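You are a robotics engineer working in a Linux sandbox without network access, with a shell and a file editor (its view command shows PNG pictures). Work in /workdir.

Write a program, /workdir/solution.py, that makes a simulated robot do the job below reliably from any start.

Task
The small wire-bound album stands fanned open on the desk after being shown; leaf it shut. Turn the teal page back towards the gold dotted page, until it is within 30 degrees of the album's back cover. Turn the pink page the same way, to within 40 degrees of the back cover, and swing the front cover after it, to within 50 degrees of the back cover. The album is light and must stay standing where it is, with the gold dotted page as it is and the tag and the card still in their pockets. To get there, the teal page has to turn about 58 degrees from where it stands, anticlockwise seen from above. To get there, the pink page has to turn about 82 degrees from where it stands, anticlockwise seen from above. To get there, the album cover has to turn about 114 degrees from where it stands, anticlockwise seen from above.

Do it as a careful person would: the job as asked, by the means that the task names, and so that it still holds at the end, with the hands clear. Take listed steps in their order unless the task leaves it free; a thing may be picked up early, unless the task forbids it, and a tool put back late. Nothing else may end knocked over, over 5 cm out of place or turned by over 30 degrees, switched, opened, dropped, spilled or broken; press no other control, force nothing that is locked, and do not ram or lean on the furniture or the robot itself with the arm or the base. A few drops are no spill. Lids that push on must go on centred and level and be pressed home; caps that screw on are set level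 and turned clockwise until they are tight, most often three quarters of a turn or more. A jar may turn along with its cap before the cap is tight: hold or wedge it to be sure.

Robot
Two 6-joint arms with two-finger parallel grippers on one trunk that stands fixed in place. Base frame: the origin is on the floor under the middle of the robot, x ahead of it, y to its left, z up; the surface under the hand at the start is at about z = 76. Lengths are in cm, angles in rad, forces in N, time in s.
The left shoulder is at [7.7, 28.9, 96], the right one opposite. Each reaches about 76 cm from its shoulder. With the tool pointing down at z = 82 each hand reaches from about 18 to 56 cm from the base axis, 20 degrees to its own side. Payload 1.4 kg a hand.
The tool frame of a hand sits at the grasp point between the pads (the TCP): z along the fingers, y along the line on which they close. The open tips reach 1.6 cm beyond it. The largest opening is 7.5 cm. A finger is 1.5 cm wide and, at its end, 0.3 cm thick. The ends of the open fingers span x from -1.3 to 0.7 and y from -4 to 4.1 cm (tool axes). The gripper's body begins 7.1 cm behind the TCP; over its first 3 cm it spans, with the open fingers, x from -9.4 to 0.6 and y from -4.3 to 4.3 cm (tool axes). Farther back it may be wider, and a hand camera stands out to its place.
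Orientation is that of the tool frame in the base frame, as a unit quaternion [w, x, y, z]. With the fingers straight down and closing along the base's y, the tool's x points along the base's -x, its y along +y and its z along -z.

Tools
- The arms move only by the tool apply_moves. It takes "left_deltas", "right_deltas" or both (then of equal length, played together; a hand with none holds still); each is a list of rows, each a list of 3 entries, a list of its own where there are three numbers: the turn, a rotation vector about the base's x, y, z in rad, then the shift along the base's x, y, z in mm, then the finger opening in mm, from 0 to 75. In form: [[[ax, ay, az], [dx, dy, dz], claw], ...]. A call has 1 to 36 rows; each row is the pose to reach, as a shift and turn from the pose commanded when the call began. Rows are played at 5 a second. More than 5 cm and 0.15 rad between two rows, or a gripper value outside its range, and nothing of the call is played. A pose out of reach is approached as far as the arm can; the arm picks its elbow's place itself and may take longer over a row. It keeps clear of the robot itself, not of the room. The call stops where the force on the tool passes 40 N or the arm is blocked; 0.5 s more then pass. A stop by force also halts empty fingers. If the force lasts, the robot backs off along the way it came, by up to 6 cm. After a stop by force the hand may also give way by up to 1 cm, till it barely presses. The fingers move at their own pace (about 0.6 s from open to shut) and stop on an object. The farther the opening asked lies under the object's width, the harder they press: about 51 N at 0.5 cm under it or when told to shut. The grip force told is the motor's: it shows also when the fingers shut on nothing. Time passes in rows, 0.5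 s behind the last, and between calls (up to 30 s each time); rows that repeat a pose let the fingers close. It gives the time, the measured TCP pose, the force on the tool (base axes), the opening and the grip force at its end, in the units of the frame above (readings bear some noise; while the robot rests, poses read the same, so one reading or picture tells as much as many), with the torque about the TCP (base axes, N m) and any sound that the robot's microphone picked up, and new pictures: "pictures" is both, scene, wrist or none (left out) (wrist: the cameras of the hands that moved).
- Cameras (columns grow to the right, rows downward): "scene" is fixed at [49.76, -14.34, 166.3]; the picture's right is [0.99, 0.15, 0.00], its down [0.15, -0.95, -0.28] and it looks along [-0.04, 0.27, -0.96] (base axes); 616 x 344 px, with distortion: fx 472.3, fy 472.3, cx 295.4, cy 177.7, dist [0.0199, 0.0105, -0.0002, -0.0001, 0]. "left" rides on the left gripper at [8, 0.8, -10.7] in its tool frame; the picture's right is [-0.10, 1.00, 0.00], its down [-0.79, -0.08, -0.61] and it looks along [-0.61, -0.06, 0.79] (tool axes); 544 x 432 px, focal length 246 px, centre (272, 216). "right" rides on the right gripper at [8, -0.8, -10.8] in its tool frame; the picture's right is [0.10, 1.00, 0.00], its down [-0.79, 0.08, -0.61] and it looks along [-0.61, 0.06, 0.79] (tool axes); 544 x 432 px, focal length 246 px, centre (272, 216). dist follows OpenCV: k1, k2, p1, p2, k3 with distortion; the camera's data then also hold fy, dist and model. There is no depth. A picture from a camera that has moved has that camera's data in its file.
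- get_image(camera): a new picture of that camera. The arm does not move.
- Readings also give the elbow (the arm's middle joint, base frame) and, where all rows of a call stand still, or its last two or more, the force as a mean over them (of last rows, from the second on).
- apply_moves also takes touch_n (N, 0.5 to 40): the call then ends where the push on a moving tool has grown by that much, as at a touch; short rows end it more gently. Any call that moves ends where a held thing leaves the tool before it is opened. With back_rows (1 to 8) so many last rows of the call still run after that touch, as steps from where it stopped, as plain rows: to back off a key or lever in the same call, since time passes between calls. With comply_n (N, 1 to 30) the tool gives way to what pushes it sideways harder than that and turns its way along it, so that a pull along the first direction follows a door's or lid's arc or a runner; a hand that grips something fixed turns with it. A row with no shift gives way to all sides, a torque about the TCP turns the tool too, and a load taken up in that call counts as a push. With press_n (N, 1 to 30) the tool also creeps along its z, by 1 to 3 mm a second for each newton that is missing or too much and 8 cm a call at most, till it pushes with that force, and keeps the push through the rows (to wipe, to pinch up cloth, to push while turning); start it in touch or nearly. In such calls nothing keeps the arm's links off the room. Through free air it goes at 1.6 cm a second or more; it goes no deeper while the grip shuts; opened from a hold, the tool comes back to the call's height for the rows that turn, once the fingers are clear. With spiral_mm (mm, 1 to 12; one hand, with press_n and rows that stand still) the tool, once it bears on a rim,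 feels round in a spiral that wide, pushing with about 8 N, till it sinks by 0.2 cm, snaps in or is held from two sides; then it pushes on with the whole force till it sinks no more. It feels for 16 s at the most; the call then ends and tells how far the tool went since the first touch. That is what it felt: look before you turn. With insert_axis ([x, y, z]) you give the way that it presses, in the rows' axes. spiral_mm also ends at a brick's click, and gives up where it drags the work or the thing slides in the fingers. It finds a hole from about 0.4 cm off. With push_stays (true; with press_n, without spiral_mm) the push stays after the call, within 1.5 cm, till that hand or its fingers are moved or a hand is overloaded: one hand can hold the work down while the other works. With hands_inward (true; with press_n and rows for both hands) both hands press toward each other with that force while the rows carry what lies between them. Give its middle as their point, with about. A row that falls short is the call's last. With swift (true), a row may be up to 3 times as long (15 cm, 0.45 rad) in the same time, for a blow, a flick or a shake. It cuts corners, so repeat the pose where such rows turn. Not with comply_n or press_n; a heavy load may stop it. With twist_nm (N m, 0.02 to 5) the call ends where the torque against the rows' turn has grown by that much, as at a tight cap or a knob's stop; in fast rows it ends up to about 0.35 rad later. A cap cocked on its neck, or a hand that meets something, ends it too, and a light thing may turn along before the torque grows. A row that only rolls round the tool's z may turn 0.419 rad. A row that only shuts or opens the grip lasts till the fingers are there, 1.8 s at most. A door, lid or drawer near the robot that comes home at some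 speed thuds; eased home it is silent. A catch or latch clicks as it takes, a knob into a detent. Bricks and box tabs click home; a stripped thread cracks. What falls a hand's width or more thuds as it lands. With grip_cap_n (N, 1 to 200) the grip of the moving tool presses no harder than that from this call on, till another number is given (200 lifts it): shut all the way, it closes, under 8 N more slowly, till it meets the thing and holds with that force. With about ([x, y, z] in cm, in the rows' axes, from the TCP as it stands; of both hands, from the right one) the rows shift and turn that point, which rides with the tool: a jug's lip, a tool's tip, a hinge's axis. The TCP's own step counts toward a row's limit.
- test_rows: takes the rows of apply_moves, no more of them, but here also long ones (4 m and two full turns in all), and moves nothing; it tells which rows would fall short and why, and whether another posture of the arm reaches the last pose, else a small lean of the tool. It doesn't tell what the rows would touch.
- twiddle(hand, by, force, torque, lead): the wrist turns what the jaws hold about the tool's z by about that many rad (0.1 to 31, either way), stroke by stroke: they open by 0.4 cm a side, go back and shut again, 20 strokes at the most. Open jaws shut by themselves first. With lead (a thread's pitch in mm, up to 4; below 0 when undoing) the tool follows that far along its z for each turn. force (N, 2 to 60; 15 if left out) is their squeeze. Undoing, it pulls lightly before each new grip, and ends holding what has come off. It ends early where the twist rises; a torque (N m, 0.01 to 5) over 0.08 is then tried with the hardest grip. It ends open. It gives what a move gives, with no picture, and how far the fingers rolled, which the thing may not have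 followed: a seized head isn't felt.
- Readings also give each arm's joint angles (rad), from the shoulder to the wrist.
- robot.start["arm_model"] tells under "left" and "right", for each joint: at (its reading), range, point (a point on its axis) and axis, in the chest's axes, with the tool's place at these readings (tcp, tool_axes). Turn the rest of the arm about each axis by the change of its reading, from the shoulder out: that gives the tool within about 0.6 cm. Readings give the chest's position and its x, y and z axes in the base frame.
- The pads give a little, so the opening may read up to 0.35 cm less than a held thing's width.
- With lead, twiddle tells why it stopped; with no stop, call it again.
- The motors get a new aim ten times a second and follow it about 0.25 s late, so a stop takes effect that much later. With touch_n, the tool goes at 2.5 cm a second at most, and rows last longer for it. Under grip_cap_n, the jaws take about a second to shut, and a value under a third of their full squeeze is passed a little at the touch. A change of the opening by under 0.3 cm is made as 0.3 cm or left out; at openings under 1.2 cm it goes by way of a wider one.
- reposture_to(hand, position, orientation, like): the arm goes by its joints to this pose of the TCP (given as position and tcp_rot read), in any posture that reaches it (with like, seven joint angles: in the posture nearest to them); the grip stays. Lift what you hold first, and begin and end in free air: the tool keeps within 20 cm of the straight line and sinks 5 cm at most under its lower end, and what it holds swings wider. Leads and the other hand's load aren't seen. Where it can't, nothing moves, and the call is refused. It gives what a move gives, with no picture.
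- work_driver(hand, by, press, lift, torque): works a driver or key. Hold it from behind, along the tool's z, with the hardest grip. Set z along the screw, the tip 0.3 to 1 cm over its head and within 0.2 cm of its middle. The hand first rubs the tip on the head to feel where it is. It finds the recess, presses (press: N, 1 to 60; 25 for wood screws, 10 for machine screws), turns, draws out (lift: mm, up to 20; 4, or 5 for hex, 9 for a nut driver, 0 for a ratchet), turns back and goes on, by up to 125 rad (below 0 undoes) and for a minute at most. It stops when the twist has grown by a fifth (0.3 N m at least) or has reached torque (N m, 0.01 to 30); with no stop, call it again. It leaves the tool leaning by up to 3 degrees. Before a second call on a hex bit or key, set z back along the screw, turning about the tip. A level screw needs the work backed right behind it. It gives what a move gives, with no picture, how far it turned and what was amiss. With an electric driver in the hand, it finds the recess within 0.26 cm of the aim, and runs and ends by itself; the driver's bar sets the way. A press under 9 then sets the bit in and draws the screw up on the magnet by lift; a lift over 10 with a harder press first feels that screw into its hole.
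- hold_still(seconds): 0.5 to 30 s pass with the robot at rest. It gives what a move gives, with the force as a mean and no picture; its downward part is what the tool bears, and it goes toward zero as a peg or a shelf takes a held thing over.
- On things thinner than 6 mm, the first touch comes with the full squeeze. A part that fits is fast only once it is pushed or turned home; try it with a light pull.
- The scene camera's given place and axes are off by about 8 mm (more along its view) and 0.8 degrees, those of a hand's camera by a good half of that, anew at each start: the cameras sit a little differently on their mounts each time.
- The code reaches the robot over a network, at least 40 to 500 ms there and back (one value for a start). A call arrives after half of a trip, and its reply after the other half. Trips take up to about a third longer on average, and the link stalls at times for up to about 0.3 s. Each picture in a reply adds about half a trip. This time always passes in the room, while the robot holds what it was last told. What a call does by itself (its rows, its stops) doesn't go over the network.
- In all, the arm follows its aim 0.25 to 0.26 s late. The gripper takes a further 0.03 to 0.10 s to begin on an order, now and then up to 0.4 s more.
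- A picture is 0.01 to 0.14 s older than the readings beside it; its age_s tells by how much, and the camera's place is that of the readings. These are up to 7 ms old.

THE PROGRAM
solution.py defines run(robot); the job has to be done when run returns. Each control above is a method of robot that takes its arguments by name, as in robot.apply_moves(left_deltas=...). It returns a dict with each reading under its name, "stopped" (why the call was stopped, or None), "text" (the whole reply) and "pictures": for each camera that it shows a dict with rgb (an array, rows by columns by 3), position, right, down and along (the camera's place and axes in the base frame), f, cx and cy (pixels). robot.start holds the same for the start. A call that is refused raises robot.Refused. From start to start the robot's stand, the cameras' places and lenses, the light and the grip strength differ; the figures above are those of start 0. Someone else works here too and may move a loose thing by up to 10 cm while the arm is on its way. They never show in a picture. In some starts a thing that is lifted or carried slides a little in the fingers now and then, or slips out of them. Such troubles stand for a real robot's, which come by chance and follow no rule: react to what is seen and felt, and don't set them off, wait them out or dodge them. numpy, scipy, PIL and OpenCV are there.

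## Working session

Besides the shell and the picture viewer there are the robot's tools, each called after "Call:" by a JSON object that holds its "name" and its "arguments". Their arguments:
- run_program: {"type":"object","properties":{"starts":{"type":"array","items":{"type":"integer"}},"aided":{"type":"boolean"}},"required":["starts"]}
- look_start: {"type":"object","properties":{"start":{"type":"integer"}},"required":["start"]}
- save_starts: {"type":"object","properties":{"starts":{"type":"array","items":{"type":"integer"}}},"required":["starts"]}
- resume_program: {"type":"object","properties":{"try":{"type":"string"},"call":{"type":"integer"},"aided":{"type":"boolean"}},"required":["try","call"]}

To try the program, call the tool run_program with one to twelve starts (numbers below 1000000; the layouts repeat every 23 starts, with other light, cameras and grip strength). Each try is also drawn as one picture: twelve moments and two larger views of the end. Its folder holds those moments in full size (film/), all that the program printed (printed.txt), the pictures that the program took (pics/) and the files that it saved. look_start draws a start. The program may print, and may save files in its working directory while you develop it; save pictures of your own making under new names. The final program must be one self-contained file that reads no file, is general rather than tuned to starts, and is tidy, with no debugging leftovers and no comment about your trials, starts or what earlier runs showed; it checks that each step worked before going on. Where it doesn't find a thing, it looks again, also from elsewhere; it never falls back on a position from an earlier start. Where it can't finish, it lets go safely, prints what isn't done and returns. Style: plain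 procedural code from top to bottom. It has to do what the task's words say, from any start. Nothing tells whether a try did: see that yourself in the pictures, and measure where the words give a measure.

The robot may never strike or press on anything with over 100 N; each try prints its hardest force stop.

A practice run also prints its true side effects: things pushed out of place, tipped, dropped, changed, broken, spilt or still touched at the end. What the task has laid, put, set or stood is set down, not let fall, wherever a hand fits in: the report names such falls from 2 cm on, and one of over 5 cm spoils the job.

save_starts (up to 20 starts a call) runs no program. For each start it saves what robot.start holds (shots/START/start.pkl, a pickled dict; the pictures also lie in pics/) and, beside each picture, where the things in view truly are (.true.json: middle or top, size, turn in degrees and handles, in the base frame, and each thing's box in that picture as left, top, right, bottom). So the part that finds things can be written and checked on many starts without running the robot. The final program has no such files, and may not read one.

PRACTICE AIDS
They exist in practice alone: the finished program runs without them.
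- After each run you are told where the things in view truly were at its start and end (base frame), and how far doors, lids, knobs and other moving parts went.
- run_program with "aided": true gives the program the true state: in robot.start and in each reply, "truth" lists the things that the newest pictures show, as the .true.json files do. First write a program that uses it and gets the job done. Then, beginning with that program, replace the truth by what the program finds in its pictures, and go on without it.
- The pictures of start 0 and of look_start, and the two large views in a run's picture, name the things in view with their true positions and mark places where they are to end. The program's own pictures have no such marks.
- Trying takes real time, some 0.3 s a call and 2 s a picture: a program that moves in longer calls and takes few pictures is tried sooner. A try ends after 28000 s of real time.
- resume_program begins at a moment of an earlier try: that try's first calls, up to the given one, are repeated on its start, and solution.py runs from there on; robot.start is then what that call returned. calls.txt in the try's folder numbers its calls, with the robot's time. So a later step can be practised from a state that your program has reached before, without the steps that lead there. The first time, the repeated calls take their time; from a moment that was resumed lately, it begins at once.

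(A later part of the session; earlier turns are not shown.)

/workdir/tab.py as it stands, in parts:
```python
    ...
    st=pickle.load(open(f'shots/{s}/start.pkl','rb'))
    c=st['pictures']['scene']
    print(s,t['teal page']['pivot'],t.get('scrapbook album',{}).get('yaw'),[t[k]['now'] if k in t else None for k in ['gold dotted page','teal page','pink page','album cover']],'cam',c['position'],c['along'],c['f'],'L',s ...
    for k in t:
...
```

View /workdir/pics/m0.png

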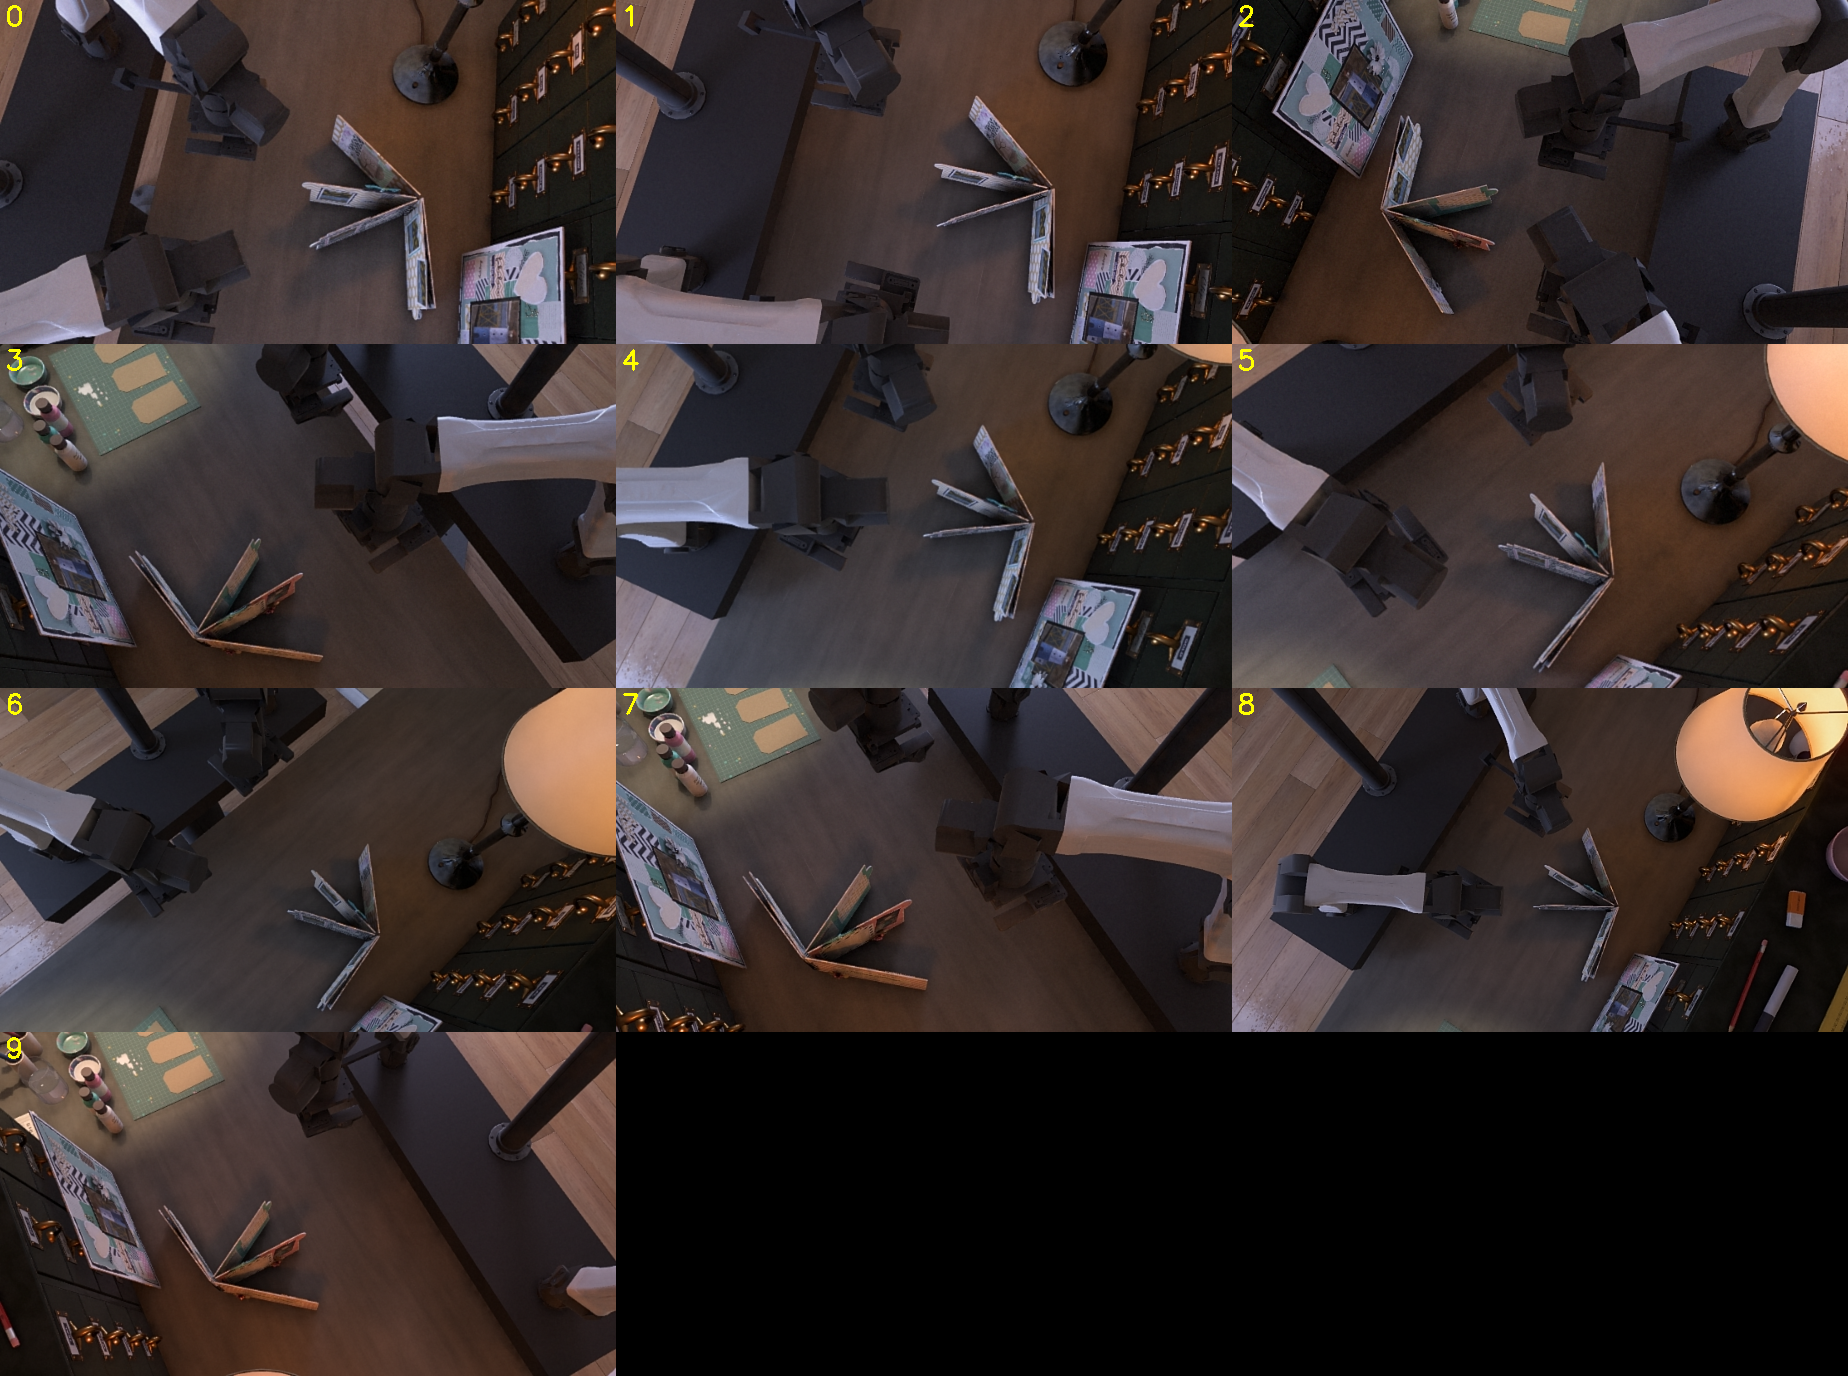

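```bash
cd /workdir; cat > common.py <<'E'
import json,pickle,glob,numpy as np,cv2
def load(s):
    t={}
    for c in ('left','right','scene'):
        t.update({x['name']:x for x in json.load(open(f'/workdir/shots/{s}/pics/000_{c}.true.json'))['things']})
    st=pickle.load(open(f'/workdir/shots/{s}/start.pkl','rb'))
    return st,t
def proj(c,P):
    P=np.asarray(P,float)-np.asarray(c['position'])
    x=P@np.asarray(c['right']);y=P@np.asarray(c['down']);z=P@np.asarray(c['along'])
    x=x/z;y=y/z
    if 'dist' in c:
        k1,k2,p1,p2,k3=c['dist'];r=x*x+y*y;g=1+k1*r+k2*r*r+k3*r**3
        x,y=x*g+2*p1*x*y+p2*(r+2*x*x),y*g+p1*(r+2*y*y)+2*p2*x*y
    return np.stack([c['cx']+c['f']*x,c['cy']+c.get('fy',c['f'])*y],-1)
def ortho(c,z,x0,x1,y0,y1,res):
    # picture: up = +x, left = +y
    xs=np.arange(x1,x0,-res);ys=np.arange(y1,y0,-res)
    X,Y=np.meshgrid(xs,ys,indexing='ij')
    uv=proj(c,np.stack([X,Y,np.full_like(X,z)],-1)).astype(np.float32)
    return cv2.remap(c['rgb'],uv[...,0],uv[...,1],cv2.INTER_CUBIC)
E
python3 - <<'E'
from common import *
ims=[]
for s in [0,2,3,5,14,20,25,33,39]:
    st,t=load(s);p=t['teal page']['pivot']
    im=ortho(st['pictures']['scene'],88.5,p[0]-24,p[0]+8,p[1]-24,p[1]+18,0.07)
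    im=(255*(im/255.)**0.7).astype(np.uint8)
    cv2.circle(im,(int(18/.07),int(8/.07)),3,(255,0,0),-1)
    cv2.putText(im,str(s),(5,25),0,0.9,(0,255,255),2);ims.append(im[...,::-1])
cv2.imwrite('pics/o.png',np.vstack([np.hstack(ims[i:i+3]) for i in range(0,9,3)]))
E
```

```text
(no output)
```

View /workdir/pics/o.png

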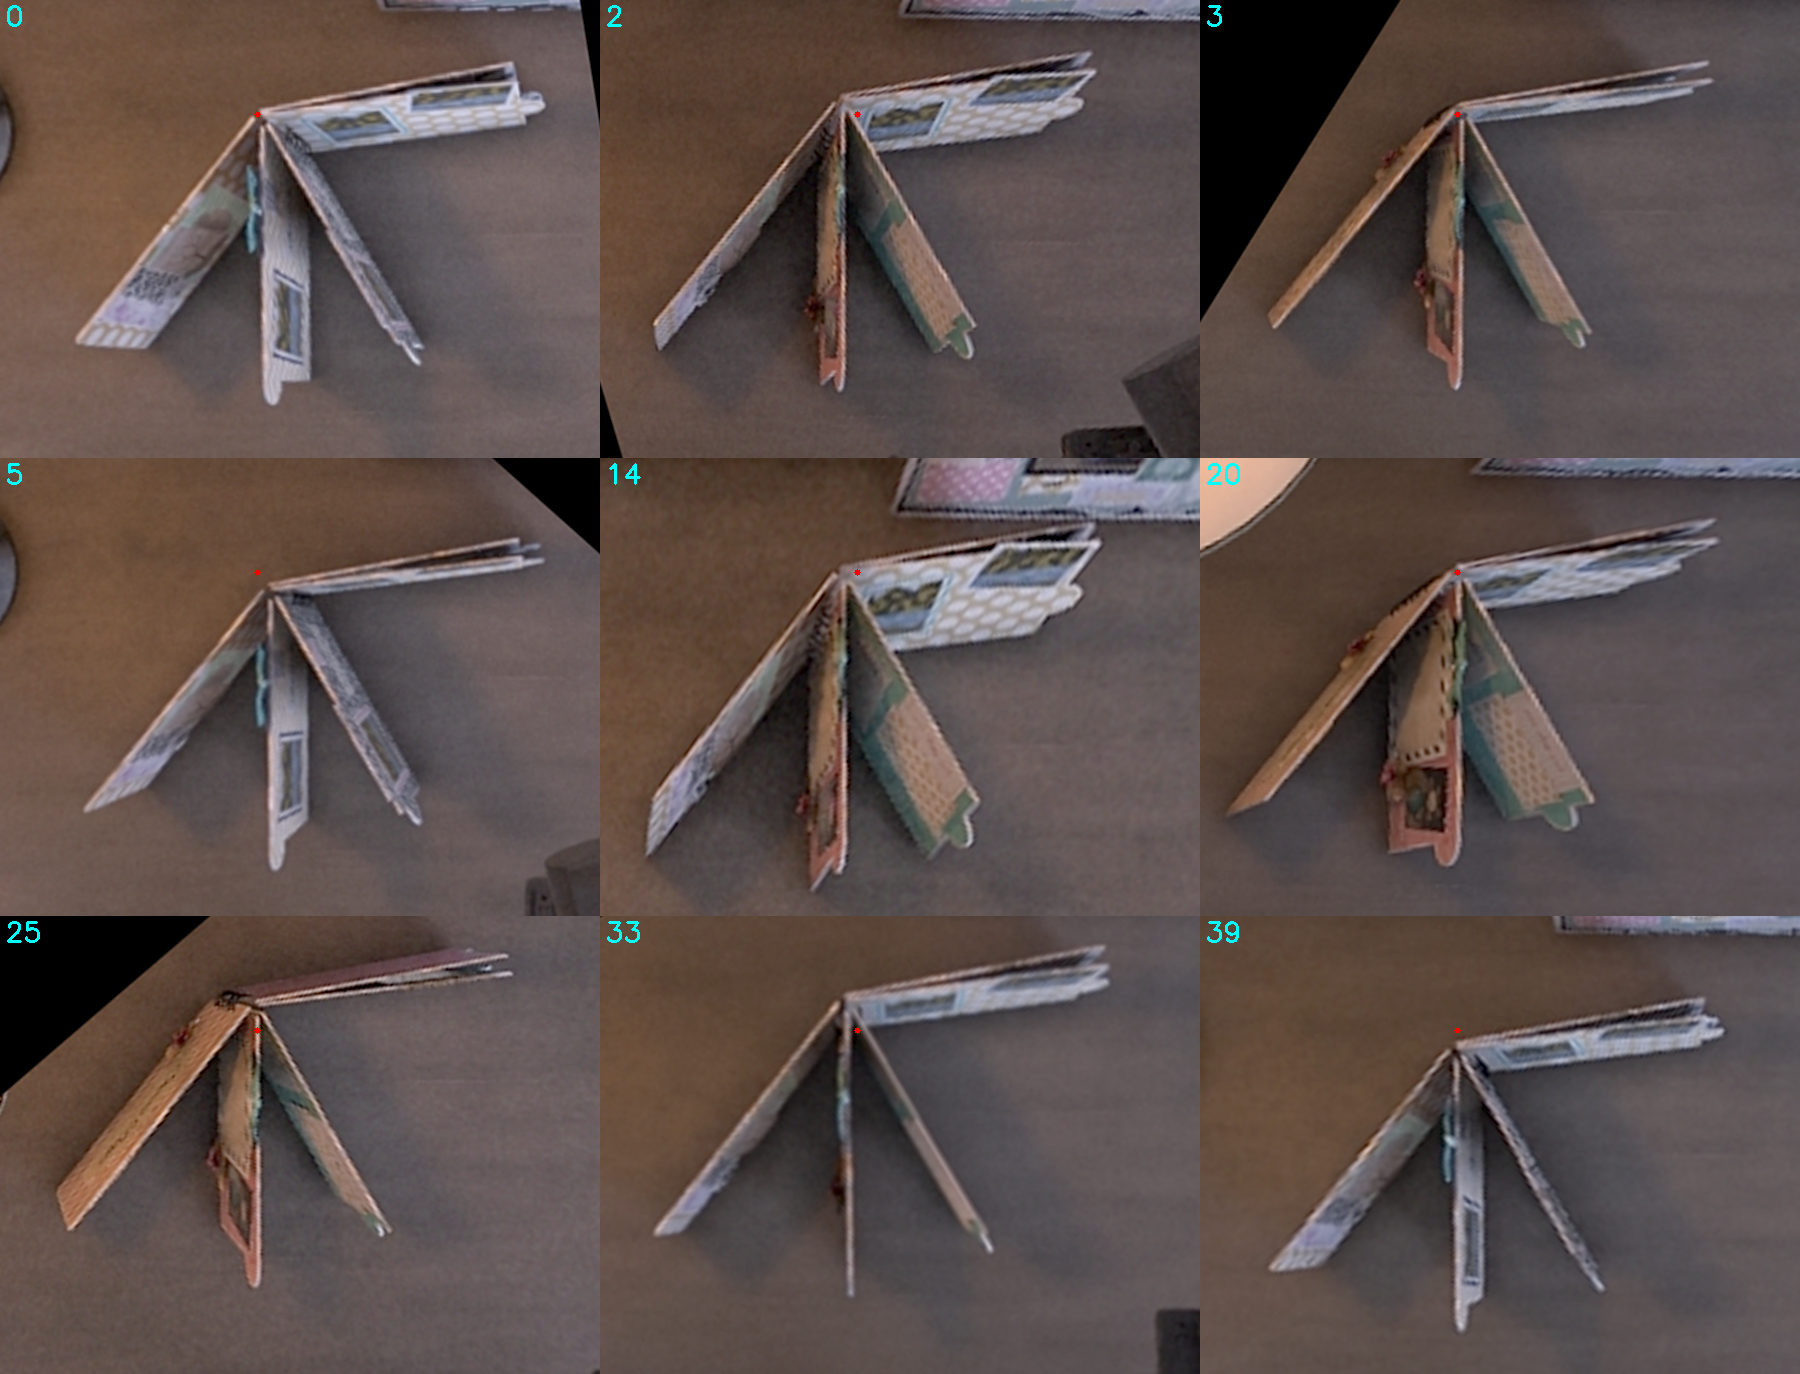

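```bash
cd /workdir; cat > kin.py <<'E'
import numpy as np
from scipy.spatial.transform import Rotation as Rot
from scipy.optimize import least_squares
def fk(m,q,chest=(0,0,96),pts=False):
    R=np.eye(3);t=np.zeros(3);P=[]
    for i in range(7):
        a=np.array(m['axis'][i],float);p=np.array(m['point'][i],float)
        P.append(R@p+t+chest)
        if not a.any(): continue
        Ri=Rot.from_rotvec(a/np.linalg.norm(a)*(q[i]-m['at'][i])).as_matrix()
        t=R@(p-Ri@p)+t;R=R@Ri
    T=R@np.array(m['tcp'])+t+chest;A=R@np.array(m['tool_axes']).T
    return (T,A,np.array(P)) if pts else (T,A)
def tool(head,pitch,roll=0):
    # heading (deg) toward which the fingers lean, pitch from the vertical
    R0=np.diag([-1.,1,-1])
    return Rot.from_euler('ZYZ',[head,-pitch,roll],degrees=True).as_matrix()@R0
def ik(m,T,A,q0=None):
    idx=[0,1,3,4,5,6];rg=np.array(m['range'])[idx]
    q0=np.array(m['at'] if q0 is None else q0,float)
    def f(x):
        q=q0.copy();q[idx]=x;t,a=fk(m,q)
        return np.r_[t-T,20*Rot.from_matrix(a@A.T).as_rotvec()]
    r=least_squares(f,np.clip(q0[idx],rg[:,0]+1e-3,rg[:,1]-1e-3),bounds=(rg[:,0],rg[:,1]))
    q=q0.copy();q[idx]=r.x
    return q,np.linalg.norm(r.fun)
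E
python3 - <<'E'
from common import *; from kin import *
np.set_printoptions(precision=2,suppress=True,linewidth=160)
st,t=load(0);M=st['arm_model']
print(tool(0,45))
for piv in ([67.8,8],[62.8,-2]):
  for side,angs in (('right',[115,85,50,17]),('left',[155,120,80,35])):
    for a in angs:
        d=np.radians(-80-a);T=np.array([piv[0]+15*np.cos(d),piv[1]+15*np.sin(d),85.5])
        sh=np.array(M[side]['point'][0]);hd=np.degrees(np.arctan2(T[1]-sh[1],T[0]-sh[0]))
        rad=100-a
        for pitch,h in ((45,hd),(60,hd),(60,(hd+rad)/2)):
            q,e=ik(M[side],T,tool(h,pitch))
            print(piv,side,a,T,'arm hd %.0f radial %.0f'%(hd,rad),pitch,round(h),q,round(e,2))
E
```

```text
[[-0.71  0.    0.71]
 [ 0.    1.    0.  ]
 [-0.71  0.   -0.71]]
[67.8, 8] right 115 [53.31 11.88 85.5 ] arm hd 42 radial -15 45 42 [0.72 1.02 0.   0.97 0.37 1.57 0.  ] 0.0
[67.8, 8] right 115 [53.31 11.88 85.5 ] arm hd 42 radial -15 60 42 [ 0.72  0.87  0.    1.42 -0.2   1.57  0.  ] 0.0
[67.8, 8] right 115 [53.31 11.88 85.5 ] arm hd 42 radial -15 60 13 [ 0.83  0.94  0.    1.26 -0.02  2.08  0.33] 0.0
[67.8, 8] right 85 [53.31  4.12 85.5 ] arm hd 36 radial 15 45 36 [0.62 0.79 0.   1.38 0.18 1.57 0.  ] 0.0
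[67.8, 8] right 85 [53.31  4.12 85.5 ] arm hd 36 radial 15 60 36 [ 0.62  0.71  0.    1.72 -0.34  1.57  0.  ] 0.0
[67.8, 8] right 85 [53.31  4.12 85.5 ] arm hd 36 radial 15 60 25 [ 0.67  0.72  0.    1.71 -0.32  1.77  0.12] 0.0
[67.8, 8] right 50 [58.16 -3.49 85.5 ] arm hd 27 radial 50 45 27 [0.47 0.8  0.   1.36 0.19 1.57 0.  ] 0.0
[67.8, 8] right 50 [58.16 -3.49 85.5 ] arm hd 27 radial 50 60 27 [ 0.47  0.72  0.    1.71 -0.33  1.57  0.  ] 0.0
[67.8, 8] right 50 [58.16 -3.49 85.5 ] arm hd 27 radial 50 60 38 [ 0.42  0.73  0.    1.69 -0.31  1.35 -0.13] 0.0
[67.8, 8] right 17 [65.97 -6.89 85.5 ] arm hd 21 radial 83 45 21 [0.37 1.08 0.   0.84 0.43 1.57 0.  ] 0.0
[67.8, 8] right 17 [65.97 -6.89 85.5 ] arm hd 21 radial 83 60 21 [ 0.37  0.91  0.    1.34 -0.16  1.57  0.  ] 0.0
[67.8, 8] right 17 [65.97 -6.89 85.5 ] arm hd 21 radial 83 60 52 [ 0.25  1.01  0.    1.13  0.06  1.01 -0.37] 0.0
[67.8, 8] left 155 [59.2  20.29 85.5 ] arm hd -10 radial -55 45 -10 [ 0.18  0.64  0.    1.65  0.07  1.57 -0.  ] 0.0
[67.8, 8] left 155 [59.2  20.29 85.5 ] arm hd -10 radial -55 60 -10 [ 0.18  0.58  0.    1.95 -0.44  1.57 -0.  ] 0.0
[67.8, 8] left 155 [59.2  20.29 85.5 ] arm hd -10 radial -55 60 -33 [ 0.07  0.62  0.    1.88 -0.34  1.14 -0.27] 0.0
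[67.8, 8] left 120 [53.7  13.13 85.5 ] arm hd -19 radial -20 45 -19 [ 0.34  0.53  0.    1.84 -0.01  1.57 -0.  ] 0.0
[67.8, 8] left 120 [53.7  13.13 85.5 ] arm hd -19 radial -20 60 -19 [ 0.34  0.49  0.    2.12 -0.51  1.57 -0.  ] 0.0
[67.8, 8] left 120 [53.7  13.13 85.5 ] arm hd -19 radial -20 60 -20 [ 0.34  0.49  0.    2.12 -0.51  1.57 -0.  ] 0.0
[67.8, 8] left 80 [53.7   2.87 85.5 ] arm hd -30 radial 20 45 -30 [ 0.52  0.67  0.    1.6   0.09  1.57 -0.  ] 0.0
[67.8, 8] left 80 [53.7   2.87 85.5 ] arm hd -30 radial 20 60 -30 [ 0.52  0.61  0.    1.91 -0.42  1.57 -0.  ] 0.0
[67.8, 8] left 80 [53.7   2.87 85.5 ] arm hd -30 radial 20 60 -5 [ 0.63  0.65  0.    1.82 -0.3   2.04  0.3 ] 0.0
[67.8, 8] left 35 [61.46 -5.59 85.5 ] arm hd -33 radial 65 45 -33 [ 0.57  1.22  0.    0.57  0.57  1.57 -0.  ] 0.0
[67.8, 8] left 35 [61.46 -5.59 85.5 ] arm hd -33 radial 65 60 -33 [ 0.57  0.98  0.    1.22 -0.1   1.57 -0.  ] 0.0
[67.8, 8] left 35 [61.46 -5.59 85.5 ] arm hd -33 radial 65 60 16 [0.73 1.44 0.   0.24 0.7  2.39 0.66] 0.28
[62.8, -2] right 115 [48.31  1.88 85.5 ] arm hd 37 radial -15 45 37 [0.65 0.6  0.   1.71 0.04 1.57 0.  ] 0.0
[62.8, -2] right 115 [48.31  1.88 85.5 ] arm hd 37 radial -15 60 37 [ 0.65  0.55  0.    2.01 -0.46  1.57  0.  ] 0.0
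[62.8, -2] right 115 [48.31  1.88 85.5 ] arm hd 37 radial -15 60 11 [ 0.77  0.59  0.    1.91 -0.33  2.07  0.32] 0.0
[62.8, -2] right 85 [48.31 -5.88 85.5 ] arm hd 30 radial 15 45 30 [ 0.52  0.46  0.    1.93 -0.04  1.57  0.  ] 0.0
[62.8, -2] right 85 [48.31 -5.88 85.5 ] arm hd 30 radial 15 60 30 [ 0.52  0.43  0.    2.21 -0.55  1.57  0.  ] 0.0
[62.8, -2] right 85 [48.31 -5.88 85.5 ] arm hd 30 radial 15 60 22 [ 0.56  0.44  0.    2.2  -0.54  1.72  0.09] 0.0
[62.8, -2] right 50 [ 53.16 -13.49  85.5 ] arm hd 19 radial 50 45 19 [ 0.34  0.51  0.    1.87 -0.02  1.57  0.  ] 0.0
[62.8, -2] right 50 [ 53.16 -13.49  85.5 ] arm hd 19 radial 50 60 19 [ 0.34  0.47  0.    2.15 -0.52  1.57  0.  ] 0.0
[62.8, -2] right 50 [ 53.16 -13.49  85.5 ] arm hd 19 radial 50 60 35 [ 0.25  0.48  0.    2.12 -0.48  1.27 -0.18] 0.0
[62.8, -2] right 17 [ 60.97 -16.89  85.5 ] arm hd 13 radial 83 45 13 [0.23 0.73 0.   1.5  0.13 1.57 0.  ] 0.0
[62.8, -2] right 17 [ 60.97 -16.89  85.5 ] arm hd 13 radial 83 60 13 [ 0.23  0.66  0.    1.82 -0.38  1.57  0.  ] 0.0
[62.8, -2] right 17 [ 60.97 -16.89  85.5 ] arm hd 13 radial 83 60 48 [ 0.09  0.74  0.    1.63 -0.13  0.93 -0.44] 0.0
[62.8, -2] left 155 [54.2  10.29 85.5 ] arm hd -22 radial -55 45 -22 [ 0.39  0.57  0.    1.76  0.02  1.57 -0.  ] 0.0
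[62.8, -2] left 155 [54.2  10.29 85.5 ] arm hd -22 radial -55 60 -22 [ 0.39  0.53  0.    2.05 -0.48  1.57 -0.  ] 0.0
[62.8, -2] left 155 [54.2  10.29 85.5 ] arm hd -22 radial -55 60 -39 [ 0.3   0.54  0.    2.01 -0.43  1.25 -0.19] 0.0
[62.8, -2] left 120 [48.7   3.13 85.5 ] arm hd -32 radial -20 45 -32 [ 0.56  0.52  0.    1.85 -0.01  1.57 -0.  ] 0.0
[62.8, -2] left 120 [48.7   3.13 85.5 ] arm hd -32 radial -20 60 -32 [ 0.56  0.48  0.    2.13 -0.51  1.57 -0.  ] 0.0
[62.8, -2] left 120 [48.7   3.13 85.5 ] arm hd -32 radial -20 60 -26 [ 0.6   0.48  0.    2.12 -0.51  1.69  0.07] 0.0
[62.8, -2] left 80 [48.7  -7.13 85.5 ] arm hd -41 radial 20 45 -41 [ 0.72  0.73  0.    1.49  0.13  1.57 -0.  ] 0.0
[62.8, -2] left 80 [48.7  -7.13 85.5 ] arm hd -41 radial 20 60 -41 [ 0.72  0.66  0.    1.82 -0.38  1.57 -0.  ] 0.0
[62.8, -2] left 80 [48.7  -7.13 85.5 ] arm hd -41 radial 20 60 -11 [ 0.85  0.72  0.    1.67 -0.19  2.14  0.37] 0.0
[62.8, -2] left 35 [ 56.46 -15.59  85.5 ] arm hd -42 radial 65 45 -42 [ 0.73  1.4   0.    0.24  0.69  1.57 -0.  ] 0.93
[62.8, -2] left 35 [ 56.46 -15.59  85.5 ] arm hd -42 radial 65 60 -42 [ 0.73  1.08  0.    1.02 -0.01  1.57 -0.  ] 0.0
[62.8, -2] left 35 [ 56.46 -15.59  85.5 ] arm hd -42 radial 65 60 11 [0.89 1.46 0.   0.24 0.64 2.42 0.68] 2.37
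```

```bash
cd /workdir; cat > lib_exp.py <<'E'
import numpy as np, pickle
from scipy.spatial.transform import Rotation as Rot
np.set_printoptions(precision=2,suppress=True,linewidth=160)
LOG=[]
def tool(head,pitch,roll=0):
    return Rot.from_euler('ZYZ',[head,-pitch,roll],degrees=True)*Rot.from_matrix(np.diag([-1.,1,-1]))
def pose(r,s):
    w,x,y,z=r[s+'_tcp_rot'];return np.array(r[s+'_position'],float),Rot.from_quat([x,y,z,w])
CMD={}
def init(robot):
    for s in('left','right'):CMD[s]=pose(robot.start,s)
def go(robot,s,way,claw=0,step=3.5,rstep=0.12,hold=1,**kw):
    rows=[];p,R=CMD[s]
    for P,Q in way:
        P=np.array(P,float);v=(Q*R.inv()).as_rotvec()
        n=max(1,int(np.ceil(max(np.linalg.norm(P-p)/step,np.linalg.norm(v)/rstep))))
        rows+=[(p+(P-p)*i/n,Rot.from_rotvec(v*i/n)*R) for i in range(1,n+1)]
        p,R=P,Q
    rows+=[rows[-1]]*hold
    while rows:
        part,rows=rows[:36],rows[36:];p,R=CMD[s]
        d=[[(Q*R.inv()).as_rotvec().tolist(),((P-p)*10).tolist(),claw] for P,Q in part]
        k=dict(kw)
        if rows:k.pop('pictures',None)
        r=robot.apply_moves(**{s+'_deltas':d},**k);CMD[s]=part[-1]
        LOG.append((s,CMD[s][0],CMD[s][1].as_quat(),dict(r)))
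        if r['stopped']: print('STOP',r['stopped']);break
    p,R=pose(r,s)
    print(s,'cmd',CMD[s][0],'err',p-CMD[s][0],'rot',np.degrees((R*CMD[s][1].inv()).as_rotvec()),'F',r[s+'_wrist_force'],show(r))
    return r
def show(r):
    t={x['name']:x for x in r.get('truth') or []}
    o=' '.join(f"{k.split()[0]}={t[k]['now']}" for k in('gold dotted page','teal page','pink page','album cover') if k in t)
    for k in('teal page','pink page','album cover'):
        if k in t:o+=f" piv={t[k]['pivot']}";break
    if 'scrapbook album' in t:o+=f" yaw={t['scrapbook album']['yaw']} tilt={t['scrapbook album']['tilt']}"
    return o
E
cat > body1.py <<'E'
def run(robot):
    init(robot)
    t={x['name']:x for x in robot.start['truth']};piv=np.array(t['teal page']['pivot'][:2])
    def at(a,r,z):
        d=np.radians(-80-a);return np.array([piv[0]+r*np.cos(d),piv[1]+r*np.sin(d),z])
    go(robot,'left',[([30,36,102],tool(0,0))])
    # side view of the hand
    go(robot,'right',[([45,-8,105],tool(20,90,90))],pictures='both')
    go(robot,'right',[([45,-8,105],tool(20,90,0))],pictures='both')
    go(robot,'right',[(at(85,15,104),tool(25,10))],pictures='both',claw=75)
    go(robot,'right',[(at(85,22,96),tool(25,45))],pictures='both')
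    go(robot,'right',[(at(85,15,85),tool(25,55))],pictures='both',step=2)
    for a in range(75,15,-10):
        go(robot,'right',[(at(a+10-i*2,15,85),tool(25+(85-a-10+i*2)*0.3,55)) for i in range(1,6)],pictures='both')
    go(robot,'right',[(at(35,15,85),tool(40,55)),(at(40,15,98),tool(40,55)),([40,-25,100],tool(10,30))],pictures='both')
    pickle.dump(LOG,open('log.pkl','wb'))
E
cat lib_exp.py body1.py > solution.py
```

```text
(no output)
```

Call:
{"name": "run_program", "arguments": {"starts": [2], "aided": true}}

```text
start 2: the program ran to its end; ended at 35 s after 13 calls; force stops 0; side effects: none; picture: runs/004_start2/film.png
truly, at the start (base frame, cm): teal page middle [54.4, -2.2, 82.3], turned to 70.0 degrees (shut 0.0, open 182.0); pink page middle [53.7, 3.0, 82.0], turned to 100.0 degrees (shut 0.0, open 186.0); album cover middle [55.2, 9.8, 82.2], turned to 139.3 degrees (shut 0.0, open 194.0); journal card middle [51.7, -3.7, 84.8], turned -150.0 degrees; dotted tag middle [56.6, 3.2, 84.0], turned -180.0 degrees; gold dotted page middle [64.5, -6.6, 82.6], turned to 3.2 degrees (shut 0.0, open 178.0); scrapbook album middle [64.5, -6.2, 82.2], turned -90.0 degrees; blank chipboard tag middle [48.8, -49.0, 76.4], turned -87.0 degrees
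truly, at the end (base frame, cm): teal page middle [60.8, -6.7, 82.3], turned to 23.8 degrees (shut 0.0, open 182.0); pink page middle [53.7, 3.0, 82.0], turned to 100.1 degrees (shut 0.0, open 186.0); album cover middle [55.2, 9.9, 82.2], turned to 139.9 degrees (shut 0.0, open 194.0); journal card middle [59.9, -9.5, 84.8], turned -103.0 degrees; blank chipboard tag middle [48.8, -49.0, 76.4], turned -87.0 degrees; metal table lamp middle [65.0, 33.4, 108.1], turned -90.0 degrees; gold dotted page middle [64.6, -6.6, 82.6], turned to 3.1 degrees (shut 0.0, open 178.0); dotted tag middle [56.6, 3.2, 84.0], turned -179.0 degrees; lid middle [69.6, -44.0, 85.6], turned -112.0 degrees; scrapbook layout middle [75.5, -18.5, 91.3], turned -90.0 degrees; scrapbook album middle [64.5, -6.2, 82.2], turned -90.0 degrees; white paint bottle middle [69.6, -44.0, 81.0], turned -112.0 degrees; blank chipboard tag middle [49.2, -58.5, 76.4], turned -92.0 degrees; lid middle [71.2, -48.6, 85.6], turned -80.0 degrees; craft mat middle [53.0, -58.5, 76.1], turned -90.0 degrees; lid middle [69.0, -53.2, 85.6], turned -59.0 degrees
truly, parts that move: teal page turns from 0 (shut) to 182 (open) degrees: 70 at the start, 23.8 to 70 on the way, 23.8 at the end; pink page turns from 0 (shut) to 186 (open) degrees: 100 at the start, 100 to 100.1 on the way, 100.1 at the end; album cover turns from 0 (shut) to 194 (open) degrees: 139.3 at the start, 139.3 to 139.9 on the way, 139.9 at the end; gold dotted page turns from 0 (shut) to 178 (open) degrees: 3.2 at the start, 3 to 3.2 on the way, 3.1 at the end; lamp shade turns from 0 (shut) to 360 (open) degrees: 0 at the start, 0 to 0 on the way, 0 at the end; lamp button slides from 0 (shut) to 4 (open) mm: -0 at the start, -0 to -0 on the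 way, -0 at the end; tickets drawer slides from 0 (shut) to 240 (open) mm: 0 at the start, 0 to 0 on the way, 0 at the end; twine drawer slides from 0 (shut) to 240 (open) mm: 0 at the start, 0 to 0 on the way, 0 at the end
left cmd [ 30.  36. 102.] err [-0.24  0.1  -0.12] rot [0.46 0.11 0.23] F [-2.1, -0.7, -2.2] gold=3.2 teal=70.0 pink=100.0 album=139.3 piv=[62.8, 3.0, 82.2] yaw=-90.0 tilt=0
right cmd [ 45.  -8. 105.] err [-0.04  0.08  0.34] rot [ 0.44 -0.21 -0.37] F [-1.7, -0.9, 3.1] gold=3.2 teal=70.0 pink=100.0 album=139.3 piv=[62.8, 3.0, 82.2] yaw=-90.0 tilt=0
right cmd [ 45.  -8. 105.] err [ 0.13  0.15 -0.12] rot [-0.38 -0.15 -0.05] F [-1.1, 0.5, -0.3] gold=3.2 teal=70.0 pink=100.0 album=139.3 piv=[62.8, 3.0, 82.2] yaw=-90.0 tilt=0
right cmd [ 48.31  -0.88 104.  ] err [-0.85 -1.57  0.69] rot [  6.87 -17.17  -0.65] F [-3.5, -2.9, -2.8] gold=3.2 teal=70.0 pink=100.0 album=139.3 piv=[62.8, 3.0, 82.2] yaw=-90.0 tilt=0
right cmd [41.55 -2.69 96.  ] err [-0.67 -1.5  -0.08] rot [  7.39 -15.39  -1.26] F [3.3, 3.4, 0.3] gold=3.2 teal=70.0 pink=100.0 album=139.3 piv=[62.8, 3.0, 82.2] yaw=-90.0 tilt=0
right cmd [48.31 -0.88 85.  ] err [-1.04 -1.63  0.27] rot [  7.44 -15.84  -1.1 ] F [-4.0, -0.1, 3.6] gold=3.2 teal=70.0 pink=100.0 album=139.3 piv=[62.8, 3.0, 82.2] yaw=-90.0 tilt=0
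right cmd [49.21 -3.34 85.  ] err [-0.9  -1.48 -0.1 ] rot [  8.16 -15.36  -1.23] F [1.8, 2.3, -1.1] gold=3.2 teal=70.0 pink=100.0 album=139.3 piv=[62.8, 3.0, 82.2] yaw=-90.0 tilt=0
right cmd [50.51 -5.6  85.  ] err [-0.9  -1.43 -0.16] rot [  9.48 -14.58  -1.38] F [0.5, 1.0, -1.3] gold=3.0 teal=62.2 pink=100.0 album=139.4 piv=[62.8, 3.0, 82.2] yaw=-90.0 tilt=0
right cmd [52.19 -7.61 85.  ] err [-0.99 -1.35  0.49] rot [ 10.54 -14.95  -1.1 ] F [-3.3, 0.3, 1.3] gold=3.0 teal=53.1 pink=100.0 album=139.7 piv=[62.8, 2.9, 82.2] yaw=-90.0 tilt=0
right cmd [54.2  -9.29 85.  ] err [-0.91 -1.43  0.6 ] rot [ 11.34 -14.43  -1.36] F [-3.8, -1.0, 2.9] gold=3.1 teal=43.0 pink=100.0 album=139.8 piv=[62.8, 2.9, 82.2] yaw=-90.0 tilt=0
right cmd [ 56.46 -10.59  85.  ] err [-0.94 -1.41  0.63] rot [ 11.86 -13.76  -1.2 ] F [-4.3, 1.0, 1.7] gold=3.1 teal=33.6 pink=100.1 album=139.8 piv=[62.8, 2.9, 82.2] yaw=-90.0 tilt=0
right cmd [ 58.92 -11.49  85.  ] err [-0.94 -1.43  0.64] rot [ 12.56 -13.33  -1.21] F [-4.9, -0.2, 1.8] gold=3.1 teal=23.8 pink=100.1 album=139.9 piv=[62.8, 2.9, 82.2] yaw=-90.0 tilt=0
right cmd [ 40. -25. 100.] err [-0.64 -1.32  0.05] rot [  2.99 -17.68  -0.59] F [1.9, 1.2, -0.4] gold=3.1 teal=23.8 pink=100.1 album=139.9 piv=[62.8, 2.9, 82.2] yaw=-90.0 tilt=0
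```

View /workdir/runs/004_start2/film.png

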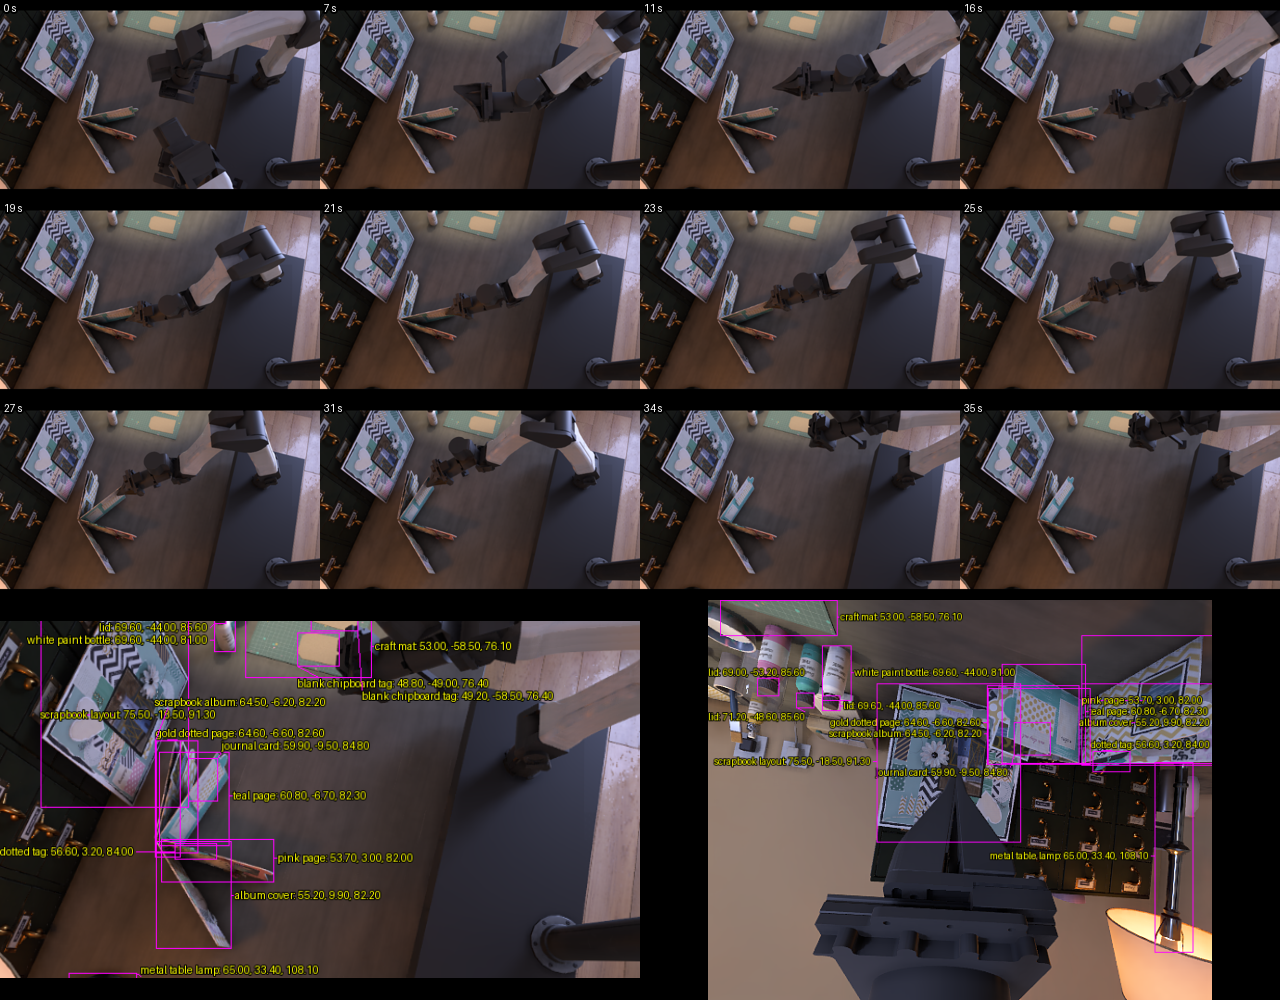

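```bash
cd /workdir/runs/004_start2; ls . pics film; cat calls.txt | cut -c1-250; python3 -c "
import pickle
L=pickle.load(open('log.pkl','rb'))
print(L[3][3]['text'])
print(L[3][3].keys())
print(L[4][3]['text'][:600])
"
```

```text
.:
calls.txt
film
film.png
log.pkl
pics
printed.txt
solution.py

film:
00_0s.png
01_7s.png
02_11s.png
03_16s.png
04_19s.png
05_21s.png
06_23s.png
07_25s.png
08_27s.png
09_31s.png
10_34s.png
11_35s.png

pics:
000_left.json
000_left.png
000_right.json
000_right.png
000_scene.json
000_scene.png
002_right.json
002_right.png
002_scene.json
002_scene.png
003_right.json
003_right.png
003_scene.json
003_scene.png
004_right.json
004_right.png
004_scene.json
004_scene.png
005_right.json
005_right.png
005_scene.json
005_scene.png
006_right.json
006_right.png
006_scene.json
006_scene.png
007_right.json
007_right.png
007_scene.json
007_scene.png
008_right.json
008_right.png
008_scene.json
008_scene.png
009_right.json
009_right.png
009_scene.json
009_scene.png
010_right.json
010_right.png
010_scene.json
010_scene.png
011_right.json
011_right.png
011_scene.json
011_scene.png
012_right.json
012_right.png
012_scene.json
012_scene.png
013_right.json
013_right.png
013_scene.json
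013_scene.png
1 2.4 s apply_moves
2 7.3 s apply_moves
3 11.1 s apply_moves
4 14.0 s apply_moves
5 16.2 s apply_moves
6 18.7 s apply_moves
7 20.7 s apply_moves
8 22.8 s apply_moves
9 24.8 s apply_moves
10 26.9 s apply_moves
11 28.9 s apply_moves
12 30.9 s apply_moves
13 34.4 s apply_moves
clock: 14.0
left_position: [29.8, 36.11, 101.91]
left_tcp_rot: [0.0, -0.002, 1.0, 0.004]
left_wrist_force: [-1.6, -1.3, -1.8]
left_torque: [0.08, 0.0, 0.04]
left_grip_width: 0.0
left_grasp_force: 37.3
left_joint angles: [-0.209, 0.072, 0.0, 1.595, 1.475, 1.578, -0.206]
left_elbow: [9.8, 30.81, 122.31]
right_position: [47.46, -2.45, 104.69]
right_tcp_rot: [0.242, -0.205, 0.947, 0.044]
right_wrist_force: [-3.5, -2.9, -2.8]
right_torque: [-0.05, -0.07, 0.01]
right_grip_width: 7.5
right_grasp_force: 0.1
right_joint angles: [0.606, 0.82, 0.0, 0.405, 1.428, 1.67, 0.154]
right_elbow: [23.52, -17.9, 114.01]
right hand out of reach, approached as far as the arm can: row 10 (row 10: the arm can't take that pose from this posture; short by 0.5 cm and 0.087 rad)
right joints allow a turn about the tool's z of: [1.92, -2.269]
chest position: [0.01, 0.0, 95.99]
chest axes: [[1.0, 0.0, 0.0], [0.0, 1.0, 0.0], [0.0, 0.0, 1.0]]
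dict_keys(['stopped', 'text', 'clock', 'left_position', 'left_tcp_rot', 'left_wrist_force', 'left_torque', 'left_grip_width', 'left_grasp_force', 'left_joint angles', 'left_elbow', 'right_position', 'right_tcp_rot', 'right_wrist_force', 'right_torque', 'right_grip_width', 'right_grasp_force', 'right_joint angles', 'right_elbow', 'right hand out of reach, approached as far as the arm can', "right joints allow a turn about the tool's z of", 'chest position', 'chest axes', 'truth', 'pictures'])
clock: 16.2
left_position: [29.81, 36.11, 101.92]
left_tcp_rot: [0.0, -0.002, 1.0, 0.004]
left_wrist_force: [-1.2, -0.2, -1.7]
left_torque: [0.05, -0.01, 0.08]
left_grip_width: 0.0
left_grasp_force: 37.6
left_joint angles: [-0.209, 0.072, 0.0, 1.595, 1.475, 1.578, -0.206]
left_elbow: [9.8, 30.81, 122.31]
right_position: [40.88, -4.19, 95.92]
right_tcp_rot: [0.504, -0.175, 0.839, 0.109]
right_wrist_force: [3.3, 3.4, 0.3]
right_torque: [0.01, 0.1, 0.06]
right_grip_width: 0.0
right_grasp_force: 35.6
right_joint angles: [0.724, 0.003, 0.0, 2.269, -0.195, 1.84, 0.154]
right_elbow: [7.6, -28.59, 122
```

```bash
cd /workdir; python3 - <<'E'
from common import *
L=pickle.load(open('runs/004_start2/log.pkl','rb'))
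ims=[]
for i in (1,2):
    im=ortho(L[i][3]['pictures']['scene'],105,22,52,-24,6,0.055)
    im=(255*(im/255.)**0.5).astype(np.uint8);ims.append(im[...,::-1])
a=np.hstack(ims)
b=np.hstack([L[i][3]['pictures']['right']['rgb'][::-1,::-1,::-1] for i in (3,4)])
c=np.hstack([L[i][3]['pictures']['right']['rgb'][::-1,::-1,::-1] for i in (5,11)])
cv2.imwrite('pics/a.png',np.vstack([a[:,:1088],b,c]))
E
```

```text
(no output)
```

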